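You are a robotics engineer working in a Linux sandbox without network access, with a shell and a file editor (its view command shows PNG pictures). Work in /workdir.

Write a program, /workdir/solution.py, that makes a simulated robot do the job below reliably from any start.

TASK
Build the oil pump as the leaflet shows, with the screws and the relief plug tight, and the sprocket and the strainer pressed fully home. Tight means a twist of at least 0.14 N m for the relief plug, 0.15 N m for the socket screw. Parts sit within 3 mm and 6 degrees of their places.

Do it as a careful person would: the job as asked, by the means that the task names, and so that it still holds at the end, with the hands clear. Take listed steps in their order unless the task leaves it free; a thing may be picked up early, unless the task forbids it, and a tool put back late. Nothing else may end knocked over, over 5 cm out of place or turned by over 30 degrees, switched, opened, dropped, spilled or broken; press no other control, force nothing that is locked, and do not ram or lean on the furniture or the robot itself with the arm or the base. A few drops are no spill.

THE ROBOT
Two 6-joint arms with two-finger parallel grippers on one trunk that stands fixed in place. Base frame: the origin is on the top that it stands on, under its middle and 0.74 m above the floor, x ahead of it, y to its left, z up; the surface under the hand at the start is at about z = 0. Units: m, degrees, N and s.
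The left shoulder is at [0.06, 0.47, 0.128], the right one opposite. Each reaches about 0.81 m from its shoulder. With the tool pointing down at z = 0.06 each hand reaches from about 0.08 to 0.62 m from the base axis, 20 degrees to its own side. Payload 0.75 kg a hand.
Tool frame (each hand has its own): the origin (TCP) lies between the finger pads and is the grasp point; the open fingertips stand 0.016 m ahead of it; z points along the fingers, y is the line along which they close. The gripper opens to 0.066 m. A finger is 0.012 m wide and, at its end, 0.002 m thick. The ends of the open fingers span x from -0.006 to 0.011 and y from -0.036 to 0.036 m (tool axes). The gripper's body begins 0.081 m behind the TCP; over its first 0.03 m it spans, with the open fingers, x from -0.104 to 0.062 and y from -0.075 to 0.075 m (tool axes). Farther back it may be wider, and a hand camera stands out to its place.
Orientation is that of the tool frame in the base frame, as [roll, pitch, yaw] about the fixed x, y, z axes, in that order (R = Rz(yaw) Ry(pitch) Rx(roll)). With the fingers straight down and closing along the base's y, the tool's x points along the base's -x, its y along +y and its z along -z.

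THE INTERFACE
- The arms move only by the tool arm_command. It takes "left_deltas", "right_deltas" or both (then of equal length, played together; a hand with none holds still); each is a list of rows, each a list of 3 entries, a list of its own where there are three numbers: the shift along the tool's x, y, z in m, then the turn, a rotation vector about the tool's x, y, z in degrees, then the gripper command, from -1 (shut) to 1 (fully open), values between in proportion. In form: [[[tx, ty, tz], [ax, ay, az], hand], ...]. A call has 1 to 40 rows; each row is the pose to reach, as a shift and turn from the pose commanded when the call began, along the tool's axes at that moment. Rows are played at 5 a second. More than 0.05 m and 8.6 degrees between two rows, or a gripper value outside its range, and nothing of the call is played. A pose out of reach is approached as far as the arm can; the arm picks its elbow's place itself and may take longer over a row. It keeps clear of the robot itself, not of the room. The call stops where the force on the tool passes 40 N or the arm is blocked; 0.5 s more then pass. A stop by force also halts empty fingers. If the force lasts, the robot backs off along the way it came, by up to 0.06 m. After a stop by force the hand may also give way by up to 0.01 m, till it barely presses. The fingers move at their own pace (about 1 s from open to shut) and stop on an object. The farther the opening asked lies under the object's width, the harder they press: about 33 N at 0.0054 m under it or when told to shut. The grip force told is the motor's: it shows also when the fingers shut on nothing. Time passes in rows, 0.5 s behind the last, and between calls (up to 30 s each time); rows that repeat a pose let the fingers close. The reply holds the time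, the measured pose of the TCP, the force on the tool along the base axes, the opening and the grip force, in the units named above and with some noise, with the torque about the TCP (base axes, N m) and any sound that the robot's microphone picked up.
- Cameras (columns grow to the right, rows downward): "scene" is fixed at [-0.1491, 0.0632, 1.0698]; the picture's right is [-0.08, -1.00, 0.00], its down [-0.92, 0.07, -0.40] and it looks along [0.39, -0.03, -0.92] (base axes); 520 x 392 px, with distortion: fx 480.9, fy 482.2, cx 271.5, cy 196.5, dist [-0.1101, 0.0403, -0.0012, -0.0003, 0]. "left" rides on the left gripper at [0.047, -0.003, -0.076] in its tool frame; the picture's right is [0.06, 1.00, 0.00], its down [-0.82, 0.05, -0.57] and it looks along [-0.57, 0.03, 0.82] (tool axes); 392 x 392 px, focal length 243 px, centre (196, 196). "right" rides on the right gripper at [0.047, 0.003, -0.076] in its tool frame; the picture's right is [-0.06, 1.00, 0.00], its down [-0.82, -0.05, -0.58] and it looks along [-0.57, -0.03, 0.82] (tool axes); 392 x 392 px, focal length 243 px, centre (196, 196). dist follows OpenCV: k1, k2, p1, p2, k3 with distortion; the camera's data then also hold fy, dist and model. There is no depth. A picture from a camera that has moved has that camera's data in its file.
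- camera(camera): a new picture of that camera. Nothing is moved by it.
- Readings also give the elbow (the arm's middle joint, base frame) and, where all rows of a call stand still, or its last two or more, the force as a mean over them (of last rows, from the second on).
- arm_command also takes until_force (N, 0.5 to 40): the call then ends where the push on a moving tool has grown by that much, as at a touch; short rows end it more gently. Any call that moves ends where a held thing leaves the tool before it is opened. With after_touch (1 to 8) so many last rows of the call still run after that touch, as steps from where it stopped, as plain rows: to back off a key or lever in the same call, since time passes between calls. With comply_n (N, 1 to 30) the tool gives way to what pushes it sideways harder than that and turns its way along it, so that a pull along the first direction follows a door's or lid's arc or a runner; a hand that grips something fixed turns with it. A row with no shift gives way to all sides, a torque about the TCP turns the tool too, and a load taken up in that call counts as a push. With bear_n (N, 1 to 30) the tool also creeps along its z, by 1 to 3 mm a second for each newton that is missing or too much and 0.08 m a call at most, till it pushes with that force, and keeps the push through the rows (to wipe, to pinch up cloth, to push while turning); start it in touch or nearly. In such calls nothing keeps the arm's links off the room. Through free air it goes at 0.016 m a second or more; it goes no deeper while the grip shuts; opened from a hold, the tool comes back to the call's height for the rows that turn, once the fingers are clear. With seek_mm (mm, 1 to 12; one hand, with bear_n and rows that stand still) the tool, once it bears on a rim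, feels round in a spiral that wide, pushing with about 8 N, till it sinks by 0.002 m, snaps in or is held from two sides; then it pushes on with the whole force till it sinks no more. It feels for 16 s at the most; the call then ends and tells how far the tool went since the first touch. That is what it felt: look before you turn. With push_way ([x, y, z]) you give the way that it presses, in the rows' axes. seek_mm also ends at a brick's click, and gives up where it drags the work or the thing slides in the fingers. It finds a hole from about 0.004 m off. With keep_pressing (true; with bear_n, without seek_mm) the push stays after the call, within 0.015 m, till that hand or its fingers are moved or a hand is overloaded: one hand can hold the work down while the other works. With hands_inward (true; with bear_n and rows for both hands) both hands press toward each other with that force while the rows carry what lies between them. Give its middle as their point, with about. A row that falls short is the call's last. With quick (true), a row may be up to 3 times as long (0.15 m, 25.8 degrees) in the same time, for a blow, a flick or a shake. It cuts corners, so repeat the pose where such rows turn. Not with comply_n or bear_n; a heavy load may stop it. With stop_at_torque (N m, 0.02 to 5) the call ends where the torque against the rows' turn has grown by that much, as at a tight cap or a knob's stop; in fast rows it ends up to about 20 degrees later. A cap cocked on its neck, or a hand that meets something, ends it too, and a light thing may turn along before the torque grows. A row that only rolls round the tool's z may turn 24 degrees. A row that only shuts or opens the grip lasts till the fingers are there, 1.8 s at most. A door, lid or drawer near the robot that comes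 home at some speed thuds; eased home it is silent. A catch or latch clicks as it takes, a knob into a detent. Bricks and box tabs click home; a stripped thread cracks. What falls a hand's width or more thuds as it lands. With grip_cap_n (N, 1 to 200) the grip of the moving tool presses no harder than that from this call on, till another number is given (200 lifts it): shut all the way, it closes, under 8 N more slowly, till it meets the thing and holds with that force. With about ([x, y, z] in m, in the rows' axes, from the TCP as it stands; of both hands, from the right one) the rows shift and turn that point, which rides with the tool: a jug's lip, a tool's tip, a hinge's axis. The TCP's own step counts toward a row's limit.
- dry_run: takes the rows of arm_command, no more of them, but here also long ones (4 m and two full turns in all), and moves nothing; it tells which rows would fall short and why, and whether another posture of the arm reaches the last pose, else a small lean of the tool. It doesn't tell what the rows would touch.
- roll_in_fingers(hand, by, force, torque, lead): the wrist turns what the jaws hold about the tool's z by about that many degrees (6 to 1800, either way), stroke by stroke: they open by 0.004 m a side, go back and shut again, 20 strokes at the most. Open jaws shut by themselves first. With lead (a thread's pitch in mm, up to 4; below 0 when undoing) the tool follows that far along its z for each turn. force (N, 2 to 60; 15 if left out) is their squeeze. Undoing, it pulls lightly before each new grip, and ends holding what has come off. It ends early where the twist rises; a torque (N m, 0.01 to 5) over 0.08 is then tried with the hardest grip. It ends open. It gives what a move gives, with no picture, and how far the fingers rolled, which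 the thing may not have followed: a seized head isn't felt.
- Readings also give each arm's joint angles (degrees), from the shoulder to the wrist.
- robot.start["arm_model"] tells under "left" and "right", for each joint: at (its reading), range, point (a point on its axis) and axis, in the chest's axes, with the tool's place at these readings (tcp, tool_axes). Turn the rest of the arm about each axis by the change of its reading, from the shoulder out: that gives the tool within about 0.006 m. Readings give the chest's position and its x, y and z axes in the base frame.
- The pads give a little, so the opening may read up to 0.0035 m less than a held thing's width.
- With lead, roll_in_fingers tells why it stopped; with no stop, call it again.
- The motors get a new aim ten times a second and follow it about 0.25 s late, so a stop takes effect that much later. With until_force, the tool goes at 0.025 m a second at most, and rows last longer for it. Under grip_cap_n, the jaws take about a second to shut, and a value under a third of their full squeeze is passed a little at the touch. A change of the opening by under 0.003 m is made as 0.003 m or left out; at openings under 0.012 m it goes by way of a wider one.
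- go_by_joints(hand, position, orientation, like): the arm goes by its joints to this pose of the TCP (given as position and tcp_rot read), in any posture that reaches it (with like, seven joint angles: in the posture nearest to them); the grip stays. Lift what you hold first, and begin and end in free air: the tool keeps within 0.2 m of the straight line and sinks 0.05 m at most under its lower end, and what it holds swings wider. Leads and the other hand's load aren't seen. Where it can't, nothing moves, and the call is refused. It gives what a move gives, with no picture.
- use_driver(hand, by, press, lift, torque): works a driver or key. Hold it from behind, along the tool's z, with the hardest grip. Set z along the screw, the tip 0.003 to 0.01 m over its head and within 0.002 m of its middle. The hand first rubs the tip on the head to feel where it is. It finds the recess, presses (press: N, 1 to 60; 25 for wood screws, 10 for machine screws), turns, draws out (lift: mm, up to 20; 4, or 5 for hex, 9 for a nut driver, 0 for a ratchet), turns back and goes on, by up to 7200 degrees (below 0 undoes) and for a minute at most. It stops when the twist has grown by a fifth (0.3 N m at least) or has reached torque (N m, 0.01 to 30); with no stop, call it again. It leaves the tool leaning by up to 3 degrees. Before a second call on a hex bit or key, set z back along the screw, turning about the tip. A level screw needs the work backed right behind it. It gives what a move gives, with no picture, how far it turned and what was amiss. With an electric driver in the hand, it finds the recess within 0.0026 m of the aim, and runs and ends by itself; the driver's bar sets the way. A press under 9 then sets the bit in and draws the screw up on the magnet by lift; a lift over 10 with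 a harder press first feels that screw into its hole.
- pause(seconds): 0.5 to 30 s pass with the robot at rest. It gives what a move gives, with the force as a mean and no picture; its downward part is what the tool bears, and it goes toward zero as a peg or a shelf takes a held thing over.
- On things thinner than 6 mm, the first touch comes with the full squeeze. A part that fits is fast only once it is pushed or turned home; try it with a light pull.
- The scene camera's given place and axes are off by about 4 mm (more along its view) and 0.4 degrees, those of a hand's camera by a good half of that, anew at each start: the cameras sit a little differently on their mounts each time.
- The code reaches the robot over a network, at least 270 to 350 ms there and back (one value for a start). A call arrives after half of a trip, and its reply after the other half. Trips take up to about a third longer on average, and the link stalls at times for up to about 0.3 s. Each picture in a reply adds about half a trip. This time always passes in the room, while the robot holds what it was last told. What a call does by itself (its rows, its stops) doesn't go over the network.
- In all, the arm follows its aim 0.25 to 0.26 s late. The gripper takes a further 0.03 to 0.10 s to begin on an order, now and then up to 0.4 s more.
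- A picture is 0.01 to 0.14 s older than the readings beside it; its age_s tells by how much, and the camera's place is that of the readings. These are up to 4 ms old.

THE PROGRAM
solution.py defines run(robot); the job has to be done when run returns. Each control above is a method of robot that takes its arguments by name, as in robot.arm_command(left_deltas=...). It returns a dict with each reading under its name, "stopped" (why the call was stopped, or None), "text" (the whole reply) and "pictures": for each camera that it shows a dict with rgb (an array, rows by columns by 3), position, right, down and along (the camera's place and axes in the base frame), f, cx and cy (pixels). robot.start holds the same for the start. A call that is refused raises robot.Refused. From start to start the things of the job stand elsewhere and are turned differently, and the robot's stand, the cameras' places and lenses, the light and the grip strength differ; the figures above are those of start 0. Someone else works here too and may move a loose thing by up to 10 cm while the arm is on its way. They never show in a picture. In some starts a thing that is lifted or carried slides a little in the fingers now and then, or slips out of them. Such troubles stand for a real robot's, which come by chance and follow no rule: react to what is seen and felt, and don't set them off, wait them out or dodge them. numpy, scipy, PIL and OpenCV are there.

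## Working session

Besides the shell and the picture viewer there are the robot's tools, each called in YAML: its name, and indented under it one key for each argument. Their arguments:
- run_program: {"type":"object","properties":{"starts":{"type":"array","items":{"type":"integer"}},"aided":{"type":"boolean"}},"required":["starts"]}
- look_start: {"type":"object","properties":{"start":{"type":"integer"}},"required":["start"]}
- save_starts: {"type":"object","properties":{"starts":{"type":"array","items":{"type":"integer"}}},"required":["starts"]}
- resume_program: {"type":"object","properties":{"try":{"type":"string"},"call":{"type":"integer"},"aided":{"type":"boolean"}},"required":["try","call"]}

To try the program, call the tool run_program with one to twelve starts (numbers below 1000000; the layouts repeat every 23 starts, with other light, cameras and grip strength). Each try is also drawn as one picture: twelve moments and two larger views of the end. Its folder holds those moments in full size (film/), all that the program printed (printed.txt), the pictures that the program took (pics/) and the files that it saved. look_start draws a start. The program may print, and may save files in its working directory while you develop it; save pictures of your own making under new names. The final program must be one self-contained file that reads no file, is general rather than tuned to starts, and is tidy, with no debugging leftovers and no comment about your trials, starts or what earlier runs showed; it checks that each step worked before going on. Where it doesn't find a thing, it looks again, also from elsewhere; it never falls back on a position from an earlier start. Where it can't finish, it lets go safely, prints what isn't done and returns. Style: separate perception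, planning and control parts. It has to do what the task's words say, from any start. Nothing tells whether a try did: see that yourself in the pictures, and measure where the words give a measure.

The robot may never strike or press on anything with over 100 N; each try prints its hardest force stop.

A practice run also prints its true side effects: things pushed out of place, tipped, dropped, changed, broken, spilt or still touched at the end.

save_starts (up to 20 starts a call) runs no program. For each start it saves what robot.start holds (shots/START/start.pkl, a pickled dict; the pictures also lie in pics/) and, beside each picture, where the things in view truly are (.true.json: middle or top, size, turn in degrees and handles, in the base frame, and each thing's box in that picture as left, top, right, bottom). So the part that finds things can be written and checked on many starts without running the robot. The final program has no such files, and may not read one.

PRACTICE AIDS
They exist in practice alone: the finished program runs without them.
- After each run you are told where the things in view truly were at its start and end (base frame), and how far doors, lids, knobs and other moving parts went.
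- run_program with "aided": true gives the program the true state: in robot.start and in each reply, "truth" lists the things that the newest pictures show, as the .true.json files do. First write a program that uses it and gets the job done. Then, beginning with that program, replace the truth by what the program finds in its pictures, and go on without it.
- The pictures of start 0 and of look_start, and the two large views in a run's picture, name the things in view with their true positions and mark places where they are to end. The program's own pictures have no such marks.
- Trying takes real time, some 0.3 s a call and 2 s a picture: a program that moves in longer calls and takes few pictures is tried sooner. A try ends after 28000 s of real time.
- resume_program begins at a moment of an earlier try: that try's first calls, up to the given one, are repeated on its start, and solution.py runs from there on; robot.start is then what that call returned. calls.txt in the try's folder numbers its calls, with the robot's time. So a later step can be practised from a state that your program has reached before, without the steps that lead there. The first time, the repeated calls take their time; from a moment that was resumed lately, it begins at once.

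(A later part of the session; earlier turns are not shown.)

View /workdir/tmp/a.png

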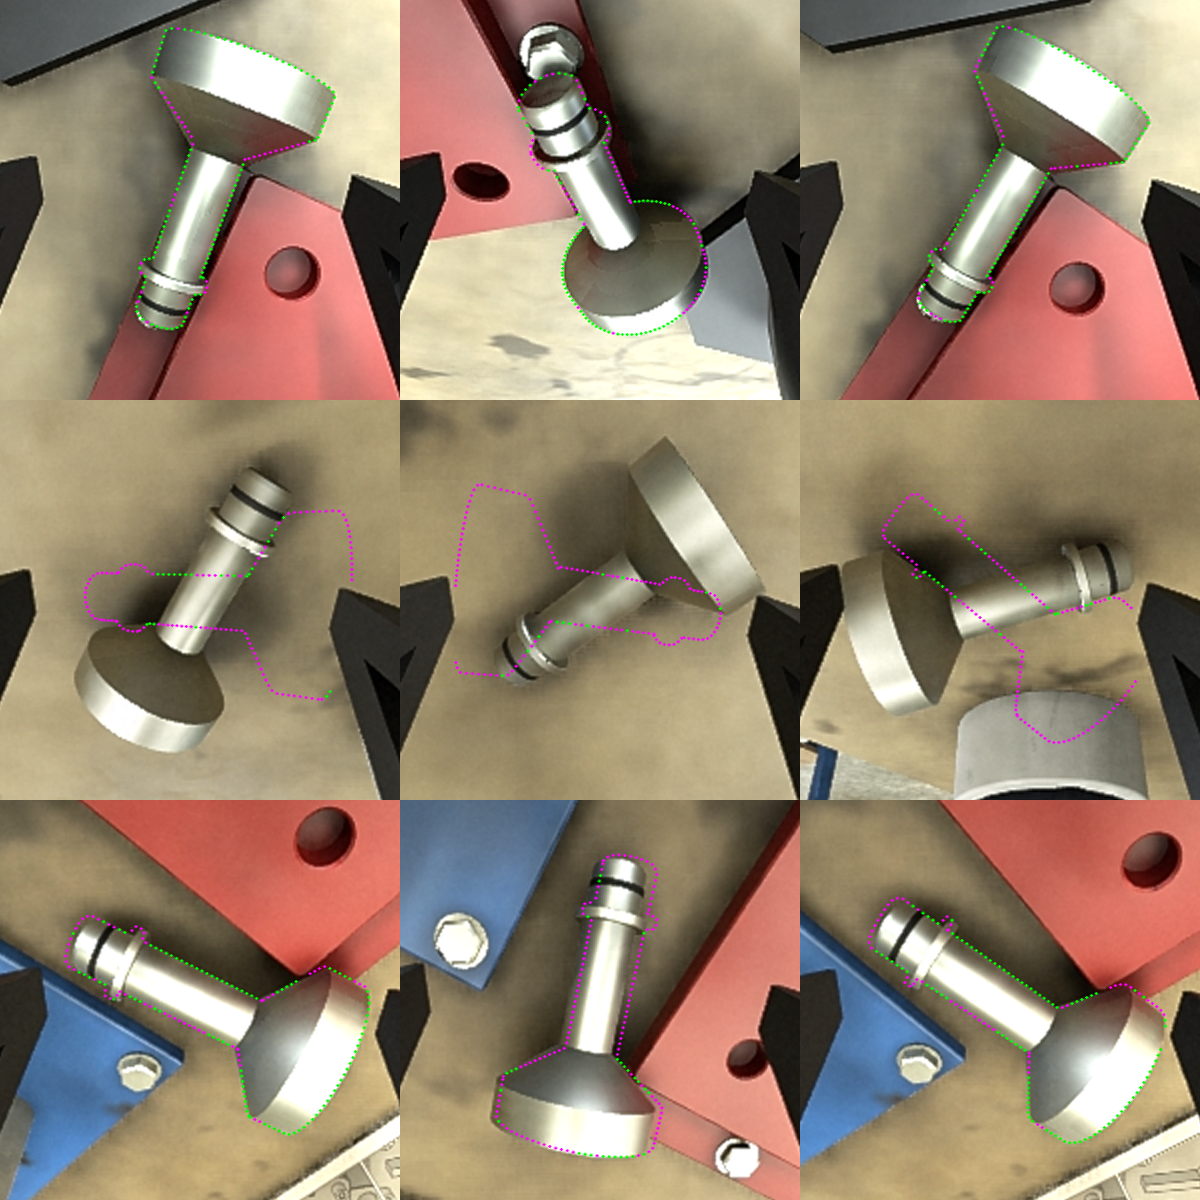

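```bash
cd /workdir; ls; wc -l src/*; cat dev/build.sh
```

```text
__pycache__
dev
old
pics
runs
shots
solution.py
src
start0
tmp
    16 src/00_head.py
   139 src/10_geom.py
   187 src/20_shape.py
   192 src/30_things.py
    83 src/35_parts.py
    88 src/40_view.py
   234 src/45_fit.py
    61 src/55_bench.py
   195 src/56_search.py
    45 src/57_overview.py
   289 src/58_planner.py
    78 src/60_chain.py
    63 src/62_calibration.py
   276 src/65_arm.py
    50 src/67_eye.py
   454 src/80_hand.py
   237 src/90_job.py
  2687 total
#!/bin/bash
# build.sh -> final program (without #DEV lines); build.sh a b -> src + dev/rec.py + dev/a.py + dev/b.py
cd /workdir
if [ -n "$1" ]; then cat src/*.py dev/rec.py > solution.py; for f in "$@"; do cat dev/$f.py >> solution.py; done
else cat src/*.py | grep -v '#DEV$' > solution.py; fi
python -m py_compile solution.py && wc -l solution.py
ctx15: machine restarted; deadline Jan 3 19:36
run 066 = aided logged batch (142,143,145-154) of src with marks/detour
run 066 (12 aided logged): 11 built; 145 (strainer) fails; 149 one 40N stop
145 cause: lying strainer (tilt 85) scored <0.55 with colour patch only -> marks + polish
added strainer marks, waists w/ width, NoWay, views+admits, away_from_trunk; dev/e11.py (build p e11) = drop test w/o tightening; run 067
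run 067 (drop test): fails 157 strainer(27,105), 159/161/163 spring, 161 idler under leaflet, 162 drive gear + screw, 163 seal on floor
```

```bash
cd /workdir; cat src/56_search.py
```

```text
def strangeness(view, camera, things):
    """A view that is bright where the colour is not that of the bench, the plate or the tray that should show there."""
    known, grounds = view.free == 0, []
    for thing in things:
        in_camera, plain = inverse(camera) @ thing.pose, thing.shape.plain
        known |= view.silhouette(thing.shape, in_camera, 1, slice(plain, None)) > 0
        grounds.append(view.silhouette(thing.shape, in_camera, 0, slice(plain)) > 0)
    red, green, blue = np.moveaxis(np.log(view.smooth + 12), 2, 0)
    colour, least = np.dstack([red - green, blue - green, green]), np.full(known.shape, 9.0)
    for ground in grounds + [~np.any(grounds, axis=0)]:
        if (ground & ~known).sum() > 50:
            usual = np.median(colour[ground & ~known], axis=0)
            like = np.float32(ground & ~known & (np.linalg.norm((colour - usual) * (1, 1, 0.25), axis=2) < 0.2))
            sums = cv2.GaussianBlur(np.dstack([colour * like[..., None], like]), (0, 0), 20) + 0.02 * np.r_[usual, 1]
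            off = colour - sums[..., :3] / sums[..., 3:]
            strange = np.linalg.norm(off[..., :2], axis=2) / (0.1 + 0.35 * np.linalg.norm(usual[:2]))
            strange += np.maximum(off[..., 2] - 0.1, 0) / 0.4 + np.maximum(-off[..., 2] - 0.6, 0) / 0.6
            least = np.where(cv2.dilate(np.uint8(ground), np.ones((7, 7))), np.minimum(least, strange), least)
    grain = cv2.erode(cv2.GaussianBlur(np.abs(green - cv2.GaussianBlur(green, (0, 0), 1.5)), (0, 0), 1.5), np.ones((7, 7)))
    on_bench = cv2.erode(np.uint8(~np.any(grounds, axis=0) & ~known), np.ones((7, 7)))
    least += on_bench * np.maximum(grain / np.median(grain) - 3, 0) / 3
    patches = cv2.morphologyEx(np.float32(np.clip((least - 0.35) / 0.8, 0, 1) * ~known), cv2.MORPH_OPEN, np.ones((3, 3)))
    result = copy.copy(view)
    result.rgb, result.free = np.dstack([100 * patches] * 3), np.uint8(~known)
    result.smooth = cv2.GaussianBlur(result.rgb, (0, 0), 0.8)
    return result


class Search:
    """Finds a part that may lie any way, in one view or several: by its patch of strange colour and by its marks."""

    LEVEL, LEANING = (1.5, 1.5, 0.1, 0.05, 0.05, 3.0), (2.0, 2.0, 1.5, 4.0, 4.0, 4.0)

    def __init__(self, bench, part):
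        self.part, self.marks = part, part.marks or part.shape
        self.patch, self.outline = Outline(self.marks, BRIGHT, 1), Outline(self.marks, ANY, 0)
        self.things = [t for t in bench.obstacles() if t is not part]
        self.ground, self.others = Room(bench.supports()), Room([p for p in bench.standing() if p is not part])
        self.seat, self.leaflet = bench.seat_of(part) if part.seat else None, bench.leaflet
        self.plain_views, self.strange_views = [], []

    def add(self, view, camera):
        """Takes in a view, without the leaflet, whose drawings would pass for any edge."""
        view = copy.copy(view)
        view.free = view.free * (1 - view.silhouette(self.leaflet.shape, inverse(camera) @ self.leaflet.pose, 4))
        self.plain_views.append((view, camera))
        self.strange_views.append((strangeness(view, camera, self.things), camera))

    def rests(self, tilts, grain):
        shape, rests = self.part.shape, []
        for tilt in tilts:
            span = 360 if tilt % 180 else self.part.symmetry
            radius = np.linalg.norm(apply(resting(shape, tilt, 0), shape.corners())[:, :2], axis=1).max()
            turns = np.linspace(0, span, int(np.radians(span) * radius / (2 * grain)) + 1, endpoint=False)
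            spins = np.arange(4) * self.part.symmetry / 4 if tilt % 180 and self.part.marks and self.part.symmetry else (0,)
            rests += [resting(shape, tilt, turn) @ flat_pose(0, 0, 0, spin) for turn in turns for spin in spins]
        return rests

    def filled(self, shape, T):
        """How much stranger the part's patch is than what lies round it."""
        scores = []
        for view, camera in self.strange_views:
            inner, border, outer = (view.silhouette(shape, inverse(camera) @ T, margin) for margin in (0, 1, 4))
            inside, around = (view.rgb[mask * view.free > 0, 0] / 100 for mask in (inner, outer - border))
            scores.append(inside.sum() / max(len(inside), 0.6 * inner.sum(), 1) - (around.mean() if len(around) else 1))
        return np.mean(scores)

    def shown(self, shape, T, least):
        """Which share of a shape's edges shows, counted against at least so many."""
        fits = [Fit(view, camera, [Thing("sought", shape, T)], blockers=self.things).run((2,))
                for view, camera in self.plain_views]
        return np.mean([fit.count() / max(fit.expected["sought"], least) for fit in fits])

    def score(self, T, shows=None):
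        """How well the part shows at this pose, or as much of it as is given."""
        marked = self.shown(self.marks, T, 60 if self.part.marks else 130)
        return max(self.filled(shows or self.patch, T), marked) + 0.4 * marked + 0.2 * self.shown(self.outline, T, 30)

    def afloat(self, T):
        """How far the part is from resting on something at this pose."""
        corners = apply(T, self.part.shape.corners())
        return max(10 * abs(self.ground.gaps(corners, np.full(len(corners), 10.0)).min()) - 1, 0)

    def fit(self, views, shape, start, spread):
        thing, to_middle = Thing("sought", shape, start), lever(start[:3, :3] @ self.part.middle)
        for reach in (6, 4, 3, 2):
            thing.information = to_middle.T @ information_of(spread) @ to_middle
            for view, camera in views:
                fit = Fit(view, camera, [thing], None, [thing], self.things).run((reach,))
                thing.pose, thing.information = fit.pose_of(thing), np.linalg.inv(fit.covariance_of(thing))
        return thing.pose

    def poses_near(self, point, reach, grain, leaning=False):
        """Where the part may be: (score, pose), best first. Leaning poses are tried if asked, and count for less.

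        What shows in the place of another part is taken to be that one.
        """
        places = self.ground.onto_tops(grid_over(point[:2] + np.outer((-1, 1), (reach, reach)), grain))
        places, found = places[in_sight(*self.plain_views[0], places, ())], []
        ways = [(self.strange_views, self.patch, self.part.rests),
                (self.plain_views, self.marks, self.part.rests if self.part.marks and leaning else (0,))]
        for (views, shape, tilts), lift in itertools.product(ways, (0, 7) if leaning else (0,)):
            rests = self.rests(tilts, grain)
            for start in likely_poses(views, shape, places + UP * lift, rests, grain, 5) if len(places) else []:
                for spread in [self.LEVEL] * (lift == 0) + [self.LEANING] * leaning:
                    T = self.fit(views, shape, start, spread)
                    if self.part.marks and leaning:
                        T = max(T, self.fit(self.plain_views, self.marks, T, spread), key=self.score)
                    found.append((self.score(T) - 0.05 * self.afloat(T) - 0.07 * (spread is self.LEANING), T))
        if self.seat is not None and np.abs(self.seat[:2, 3] - point[:2]).max() < reach:
            found += self.poses_in_seat(leaning)
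        found = [(score, T) for score, T in found if self.others.is_open(apply(T, [self.part.middle]))[0]]
        return sorted(found, key=lambda item: -item[0])

    def poses_in_seat(self, leaning):
        """Scored poses of a part that has fallen back into its hole in the tray, where it has some play."""
        depth = TRAY_TOP - self.seat[2, 3]
        shows, pivot = self.patch.above(depth), pose(UP * depth / 2)
        found = [(self.score(self.seat @ rest, shows), self.seat @ rest) for rest in self.rests((0,), 0.6)]
        upright = max(found, key=lambda item: item[0])[1]
        if self.part.marks:
            upright = self.fit(self.plain_views, self.marks, upright, self.LEVEL)
            found.append((self.score(upright, shows) + 0.05, upright))
        for lean, way in itertools.product((7, 13) if leaning else (), range(0, 360, 30)):
            T = upright @ pivot @ pose(R=rotation(lean * heading(way))) @ inverse(pivot)
            found.append((self.score(T, shows) - 0.1, T))
        return found

    def sure_pose_near(self, point):
        """The part's pose near a point, or that of a long part round about it; None if the views leave doubt."""
        least, found = 0.72 if self.part.marks else 0.55, self.poses_near(point, 24, 1.5, leaning=True)
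        if self.part.height > 50 and not (found and found[0][0] >= least):
            for score, rough in self.poses_near(point, 70, 3.3)[:1]:
                found = self.poses_near(apply(rough, self.part.middle), 24, 1.5, leaning=True) if score > 0.3 else found
        self.found = found  #DEV
        return self.right_way_round(found[0][1]) if found and found[0][0] >= least else None

    def groove_contrast(self, T):
        """How much the groove stands out from the wall: it is bright on a part that stands, else bright or dark."""
        contrast = 0.0
        for view, camera in self.plain_views:
            eye = apply(inverse(T), camera[:3, 3])
            bearings = np.degrees(np.arctan2(eye[1], eye[0])) + np.arange(-45, 46, 9)
            wall = np.array([self.part.width / 2 * heading(bearing) + UP * self.part.groove for bearing in bearings])
            bands = (view.project(apply(inverse(camera) @ T, wall + UP * z)) for z in (-4, 0, 4))
            under, on, over = (view.colours(band).mean() for band in bands)
            contrast += on - (under + over) / 2
        return contrast if abs(T[2, 2]) > 0.7 else abs(contrast)

    def right_way_round(self, T):
        """This pose, or the one with the ends swapped if the part's groove shows better in that."""
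        swapped = T @ pose(2 * self.part.middle, rotation((180, 0, 0)))
        return max((T, swapped), key=self.groove_contrast) if self.part.groove else T


class Sweep:
    """Where a missing part may still be: each point of the bench has a chance, which falls when a picture shows it."""

    REACH = 150
    ROUND_A_PART = list(itertools.product((-14, 14), (-14, 14), (12,)))

    def __init__(self, bench, part):
        self.blockers = [t for t in bench.obstacles() if t is not part]
        self.points = Room(bench.supports() if part.where == LOST else []).onto_tops(grid_over(WORKSPACE, 20))
        room = Room(self.blockers)
        for offset in self.ROUND_A_PART:
            self.points = self.points[room.is_open(self.points + offset)]
        self.chances = self.nearness(bench.body.pose[:3, 3], (200, 450))
        if part.pose is not None:
            self.chances += 50 * self.nearness(part.pose[:3, 3], 80)
        self.turns, self.dead_ends = itertools.cycle((0, 45, -45)), []

    def nearness(self, point, spread):
        return np.exp(-0.5 * (((self.points - point)[:, :2] / spread) ** 2).sum(1))

    def note_seen(self, view, camera, around=0, reach=np.inf):
        """Takes in a picture that is searched for the part, all over or within reach of a place."""
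        seen = np.abs(self.points - around)[:, :2].max(1) < reach
        for offset in self.ROUND_A_PART:
            near = self.points[seen] + offset
            free = view.is_free(view.project(apply(inverse(camera), near)))
            seen[seen] = free & in_sight(view, camera, near, self.blockers)
        self.chances[seen] *= 0.15

    def next_place(self):
        """The middle of the likeliest neighbourhood; it loses some chance even if it can't be seen."""
        place = max(self.points, key=lambda point: self.chances @ self.nearness(point, 45))
        self.chances *= 1 - 0.6 * self.nearness(place, 45)
        return place

    def failures_at(self, point):
        """How often what shows here has led to nothing."""
        return sum(np.linalg.norm(point - end) < 20 for end in self.dead_ends)
```

```bash
cd /workdir; cat src/35_parts.py src/90_job.py
```

```text
# ---------------------------------------------------------------------------------------------------------
# The parts in the leaflet's order, and how each is held and fitted
# ---------------------------------------------------------------------------------------------------------

COVER_TOP, SHAFT_TOP, DOWEL_TOP = BODY_TOP + 9.2, 106.0, 65.3
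SEATED, LOOSE, HELD, PLACED, STUCK = "in its seat", "upright on the bench", "held", "in its place", "stuck over its place"
LOST, ASTRAY = "out of sight", "lying any way"


@dataclass(eq=False)
class Part:
    """Heights are those of the part's foot over the bench; the hold is a point of the part, for the fingertips."""

    name: str
    shape: Shape
    seat: tuple               # its tray, and x, y, z and turn in that; None for a part that lies loose
    hold: tuple
    width: float              # between the fingers
    place: tuple              # x and y on the body
    mouths: tuple             # where it enters a hole or meets a pin, from the top down
    let_go: float
    home: float
    pressed_at: tuple = None  # the opening of the fingers that press it home, and the height where they end
    push: float = 0.0         # N, for a press fit
    snaps: bool = False
    squeeze: float = 200.0    # N, at most
    grasp_period: float = 0   # the fingers close along its x, or multiples of this from it; 0 for any way
    period: float = 0         # the turns in which it fits; 0 for any
    symmetry: float = 0       # the turn after which it looks the same; 0 if it is round
    lead: float = 0.0         # of its thread
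    turned_at: float = 0.0    # the height on it of the fingertips that turn it
    tight: float = 0.0        # N m
    rests: tuple = (0, 90)    # the tilts at which it may lie on a level place
    reversible: bool = False  # both of its ends are alike
    marks: Shape = None       # its shape with inner edges, where the outline doesn't tell how it lies
    groove: float = 0.0       # the height of a groove, where only that tells its ends apart
    waists: tuple = ()        # the heights and widths at which it may be taken to be turned over, the best first

    def __post_init__(self):
        self.where = SEATED if self.seat else LOOSE
        self.pose = self.information = self.sweep = None
        self.height = self.shape.corners()[:, 2].max()
        self.sinks = self.pressed_at is not None and self.pressed_at[1] > self.home + self.height + 2
        self.leeway = 0.8 if self.snaps else 1.8
        self.middle = UP * self.height / 2
        self.waists = self.waists or ((self.height / 2, self.width),)
        self.failed_holds = []


def list_parts():
    parts = [
        Part("idler pin", pin_shape(), ("left", 45, -25, 4), (0, 0, 29), 12, IDLER_AT, (POCKET_FLOOR,), 16, 14, (0, 51),
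             reversible=True, waists=((18.5, 12), (28, 12), (9, 12))),
        Part("drive gear", drive_gear_shape(), ("left", 45, 30, 4, -90), (0, 0, 72), 12, SHAFT_AT,
             (BODY_TOP - 13, POCKET_FLOOR), 16, 14, (0, SHAFT_TOP), symmetry=40, waists=((49, 12), (62, 12), (76, 12))),
        Part("idler gear", idler_gear_shape(), None, (0, 0, 17), 36, IDLER_AT, (BODY_TOP,), 36.5, POCKET_FLOOR,
             (16, BODY_TOP), grasp_period=20, period=40, symmetry=40, reversible=True, marks=idler_gear_marks())]
    for number, (seat, place) in enumerate(zip((-48, -8), DOWELS_AT), 1):
        parts.append(Part(f"dowel {number}", dowel_shape(), ("left", seat, -30, 4), (0, 0, 17.5), 8, place,
                          (BODY_TOP,), 41.3, 41.3, (0, DOWEL_TOP), push=27, reversible=True))
    parts += [
        Part("relief piston", piston_shape(), ("right", 20, 36, 4), (0, 0, 17), 14, RELIEF_AT, (COLLAR_TOP,), 49, 14,
             (0, COLLAR_TOP), rests=(0, 90, 180), groove=6.6),
        Part("relief spring", spring_shape(), ("right", 20, 0, 4), (0, 0, 16), 12, RELIEF_AT, (COLLAR_TOP,), 50, 36,
             (0, COLLAR_TOP), squeeze=10, reversible=True),
        Part("relief plug", plug_shape(), ("right", -30, -38, 9, -60), (0, 0, 11), 24, RELIEF_AT, (COLLAR_TOP,), 62, 58,
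             grasp_period=60, symmetry=60, lead=1.35, turned_at=11, tight=0.14, rests=(0, 90, 47, 180),
             waists=((13, 24),), marks=plug_marks()),
        Part("cover", cover_shape(), None, (*SHAFT_AT, 14), 27.5, (0, 0), (SHAFT_TOP, DOWEL_TOP), BODY_TOP + 0.5,
             BODY_TOP, (16, BODY_TOP + 26.7), grasp_period=180, period=360, symmetry=360, rests=(0,))]
    for number, (seat, place) in enumerate(zip(((-48, 36), (-14, 36), (-48, 0), (-14, 0)), SCREWS_AT), 1):
        parts.append(Part(f"screw {number}", screw_shape(), ("right", *seat, 4), (0, 0, 21.5), 13, place,
                          (COVER_TOP, BODY_TOP), BODY_TOP - 2, 42, lead=1.25, turned_at=23.5, tight=0.15,
                          rests=(0, 81, 103, 180), waists=((24, 13), (10, 8))))
    return parts + [
        Part("shaft seal", seal_shape(), None, (0, 0, 2.5), 24, SHAFT_AT, (SHAFT_TOP,), 79.4, 79.4, (16, 88.4), push=27,
             reversible=True),
        Part("sprocket", sprocket_shape(), None, (0, 0, 8), 25.6, SHAFT_AT, (SHAFT_TOP,), 89.3, 89.3, (16, 107.3),
             push=35, snaps=True, symmetry=20, rests=(0, 180)),
        Part("strainer", strainer_shape(), ("left", -45, 30, 4), (0, 0, 69), 50, STRAINER_AT, (BODY_TOP,), 38, 38,
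             (24, 118), push=35, snaps=True, rests=(0, 76, 88, 180), waists=((74, 50), (44, 16)), marks=strainer_marks())]


# ---------------------------------------------------------------------------------------------------------
# The job
# ---------------------------------------------------------------------------------------------------------

class Job:
    TRIES = 8

    def __init__(self, robot):
        arms = [Arm(robot, side) for side in ("left", "right")]
        self.robot, self.bench = robot, Bench([arm.chain.points[1] for arm in arms])
        self.overview = Overview(robot, self.bench)
        self.hands = [Hand(robot, arm, self.bench) for arm in arms]
        self.active, self.attempt = None, 0

    def steps(self):
        """The steps in the leaflet's order: (what it does, how, with what)."""
        steps = [("find the things on the bench", self.survey)]
        steps += [(f"find the {hand.side} hand's place", self.get_bearings, hand) for hand in self.hands]
        for _, alike in itertools.groupby(self.bench.parts, lambda part: part.lead):
            alike = list(alike)
            steps += [(f"fit the {part.name}", self.fit, part) for part in alike]
            steps += [(f"tighten the {part.name}", self.tighten, part) for part in alike if part.lead]
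        return steps

    def do(self):
        """Does the steps; gives those that are not done."""
        steps = self.steps()
        while steps and self.persist(*steps[0][1:]):
            dev_step(self, steps[0][0], len(self.steps()) - len(steps))  #DEV
            steps.pop(0)
        self.persist(self.clear_hands)
        return [step[0] for step in steps]

    def persist(self, step, *things):
        """Tries a step till it works, each time from the state that the last try has left."""
        for self.attempt in range(self.TRIES):
            try:
                if self.attempt and self.active:
                    self.active.back_off()
                if self.active and self.active.held and (self.attempt > 1 or self.active.plan.turn is None):
                    self.active.put_down()
                step(*things)
                return True
            except (Trouble, self.robot.Refused) as trouble:
                print(f"trouble: {trouble}")
                dev_trouble(self, trouble)  #DEV
        return False

    def rest_pose(self, hand):
        return hand.planner.beside_shoulder(215, -20, 240)

    def use(self, hand):
        """Gives the bench to one hand."""
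        if self.active not in (None, hand):
            self.active.travel(self.rest_pose(self.active))
        self.active = hand

    def clear_hands(self):
        if self.active:
            self.active.back_off()
            if self.active.held:
                self.active.put_down()
        self.use(None)

    def survey(self):
        """Finds the things on the bench with the fixed camera, moving the arms out of its view."""
        for hand in self.hands:
            hand.arm.relax()
        for radius, bearing in ((215, -20), (340, 0), (215, -20)):
            for hand in self.hands:
                hand.arm.follow([hand.arm.chain.reach(hand.planner.beside_shoulder(radius, bearing, 240))])
            self.overview.shoot()
            if bearing < 0 and (share := self.overview.find_fixtures()) > 0.5:
                break
        if share < 0.3:
            raise Trouble("the pump body, a tray or the leaflet doesn't show")
        for part in self.bench.loose():
            part.pose = next((T for share, T in self.overview.places_of(part) if share > 0.45), None)
        dev_survey(self)  #DEV

    def get_bearings(self, hand):
        """Lets a hand find its camera's place on it, its own place over the bench, and its tray."""
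        arm, bench, inward = hand.arm, self.bench, -np.sign(hand.arm.chain.points[1][1])
        self.use(hand)
        for ahead in (175, 150, 200):
            arm.follow([arm.chain.reach(pose((ahead, -300 * inward, 200), pointing_down(0, -20)))])
            if hand.eye.learn_mount(25) and hand.eye.learn_mount(66):
                break
        else:
            raise Trouble(f"the {hand.side} hand's camera doesn't show its fingers")
        body, tray, fixes = apply(bench.body.pose, (0, 0, 40)), bench.trays[hand.side], 0
        for yaw, distance in ((50, 270), (95, 200), (20, 240), (70, 220)):
            if fixes < 2 and hand.go_to_see(body, distance, yaw=yaw * inward):
                fixes += hand.look()[1] is not None
        if fixes < 2:
            raise Trouble(f"the {hand.side} hand's camera doesn't show the pump body")
        for yaw, distance in ((10, 260), (50, 230), (30, 280), (75, 250)):
            if fixes < 4 and hand.go_to_see((body + tray.pose[:3, 3]) / 2, distance, yaw=yaw * inward):
                fit = hand.look(tray)[1]
                if fit and fit.share(tray) > 0.4:
                    tray.pose, tray.information = fit.pose_of(tray), np.linalg.inv(fit.covariance_of(tray))
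                    fixes += 1
        if fixes < 3:
            raise Trouble(f"the {hand.side} hand's camera doesn't show its tray")
        tray.information = None
        bench.seat_parts()
        dev_survey(self)  #DEV

    def places_to_look(self, part):
        """Where it was, where the fixed camera suspects it, and then wherever it is likeliest to be still."""
        if part.pose is not None:
            yield apply(part.pose, part.middle)
        if part.where == LOOSE:
            self.use(None)
            self.overview.shoot(afresh=True)
            yield from [T[:3, 3] for share, T in self.overview.places_of(part)[:3] if share > 0.28]
            part.sweep.note_seen(*self.overview.unhidden())
        for _ in range(30):
            yield part.sweep.next_place()

    def find(self, part):
        """Looks from place to place, at first for an upright part if it should be one; each try goes on from the last."""
        part.sweep = part.sweep or Sweep(self.bench, part)
        for place in self.places_to_look(part):
            hand = self.hands[int(place[1] < self.bench.body.pose[1, 3] - 80)]
            if np.linalg.norm(hand.planner.outward_to(place)) < 110:
                continue
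            self.use(hand)
            try:
                if hand.go_to_see(place, 215, next(part.sweep.turns)):
                    view = hand.look()[0]
                    part.sweep.note_seen(view, hand.eye.camera()[0], place, Sweep.REACH)
                    if (hand.hunt if part.where == LOST else hand.scan)(part, view, place):
                        return
            except Trouble as trouble:
                print(f"trouble: {trouble}")
                dev_trouble(self, trouble)  #DEV
                hand.back_off()
        part.sweep.dead_ends.clear()
        if part.where == LOOSE:
            part.where, part.sweep = LOST, None
        raise Trouble(f"the {part.name} is nowhere to be seen")

    def plan(self, part):
        """The best plan for a part, and the hand for it."""
        for way in (Planner.fitting, Planner.rescue)[int(tilt_of(part.pose) > 3):]:
            plans = [way(hand.planner, part) for hand in self.hands]
            if np.isfinite(min(plans).cost):
                return min(plans), self.hands[plans.index(min(plans))]
        if part.sweep:
            part.sweep.dead_ends.append(apply(part.pose, part.middle))
        part.where, part.pose = (LOST, part.pose) if part.seat or part.where == ASTRAY else (LOOSE, None)
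        raise Trouble(f"the {part.name} can't be taken")

    def fetch(self, part):
        """Takes a part with the hand that fits it best; one that lies badly is first set down better."""
        missing = part.pose is None
        for _ in range(6):
            if missing or part.where == LOST:
                self.find(part)
            plan, hand = self.plan(part)
            log(part.name, hand.side, "cost", plan.cost, "tool", to_angles((part.pose @ plan.hold)[:3, :3]), "turn", plan.turn, "tilt", plan.tilt)  #DEV
            self.use(hand)
            try:
                missing = not hand.pick(part, plan)
            except Trouble:
                part.failed_holds.append((hand.side, plan.hold))
                if part.where == ASTRAY or (part.where == SEATED and len(part.failed_holds) > 1):
                    part.where = LOST
                raise
            if hand.held and plan.turn is not None:
                return
            if hand.held:
                hand.put_down()
        raise Trouble(f"the {part.name} can't be taken")

    def fit(self, part):
        """Puts a part in its place and makes sure that it is home."""
        if part.where not in (HELD, PLACED):
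            self.fetch(part)
        if part.where == HELD:
            self.active.insert()
        rise = self.active.measure(part)
        if part.snaps and self.active.arm.has_heard("snap"):
            return
        if rise is None and not (part.lead or part.sinks):
            rise = self.active.measure_from_round_about(part)
        if not (self.check_thread(part, rise) if part.lead else part.sinks or rise is not None):
            part.where = LOST
            raise Trouble(f"the {part.name} isn't in its place")
        if part.push or (not part.lead and rise is not None and abs(rise) >= 2.5):
            self.press_home(part, rise)

    def check_thread(self, part, rise):
        """Rights a threaded part till it shows upright in its place; tells whether it is there at all."""
        felt = []
        while (rise is None or part.pose[2, 3] + rise > part.let_go + 3) and len(felt) < (4 if any(felt) else 2):
            self.use(self.hands[0])
            felt.append(Turner(self.active, part, 15).straighten(crosswise=len(felt) % 2))
            rise = self.active.measure(part)
        if rise is not None and rise > 3:
            part.pose = shifted(part.pose, UP * rise)
        return rise is not None or any(felt)

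    def press_home(self, part, rise):
        self.use(self.hands[0])
        left = self.active.press_home(part, rise)
        log("OVER", part.name, left)  #DEV
        if left < -3 and not part.sinks:
            part.where = LOST
            raise Trouble(f"the {part.name} isn't in its place")
        if left > part.leeway and not self.active.arm.has_heard("snap"):
            if left > (12 if part.push else 4):
                part.where = STUCK
                part.pose = shifted(part.pose, UP * (part.pressed_at[1] + left - part.height - part.home))
            raise Trouble(f"the {part.name} stays {left:.1f} mm over its place")

    def tighten(self, part):
        if part.where != PLACED:
            self.fit(part)
        self.use(self.hands[0])
        if self.attempt:
            Turner(self.active, part).hover()
            self.check_thread(part, self.active.measure(part))
        if self.attempt == 3 and self.active.measure_from_round_about(part) is None:
            part.where = LOST
            raise Trouble(f"the {part.name} isn't in its place")
        twist = Turner(self.active, part).run()
        log("TWIST", part.name, twist)  #DEV
        if twist < part.tight + 0.045:
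            raise Trouble(f"the {part.name} has borne only {twist:.2f} N m")
        print(f"The {part.name} is tightened with {twist:.2f} N m.")


def run(robot):
    left = Job(robot).do()
    print("Not done: " + "; ".join(left) if left else "The oil pump is built.")
```

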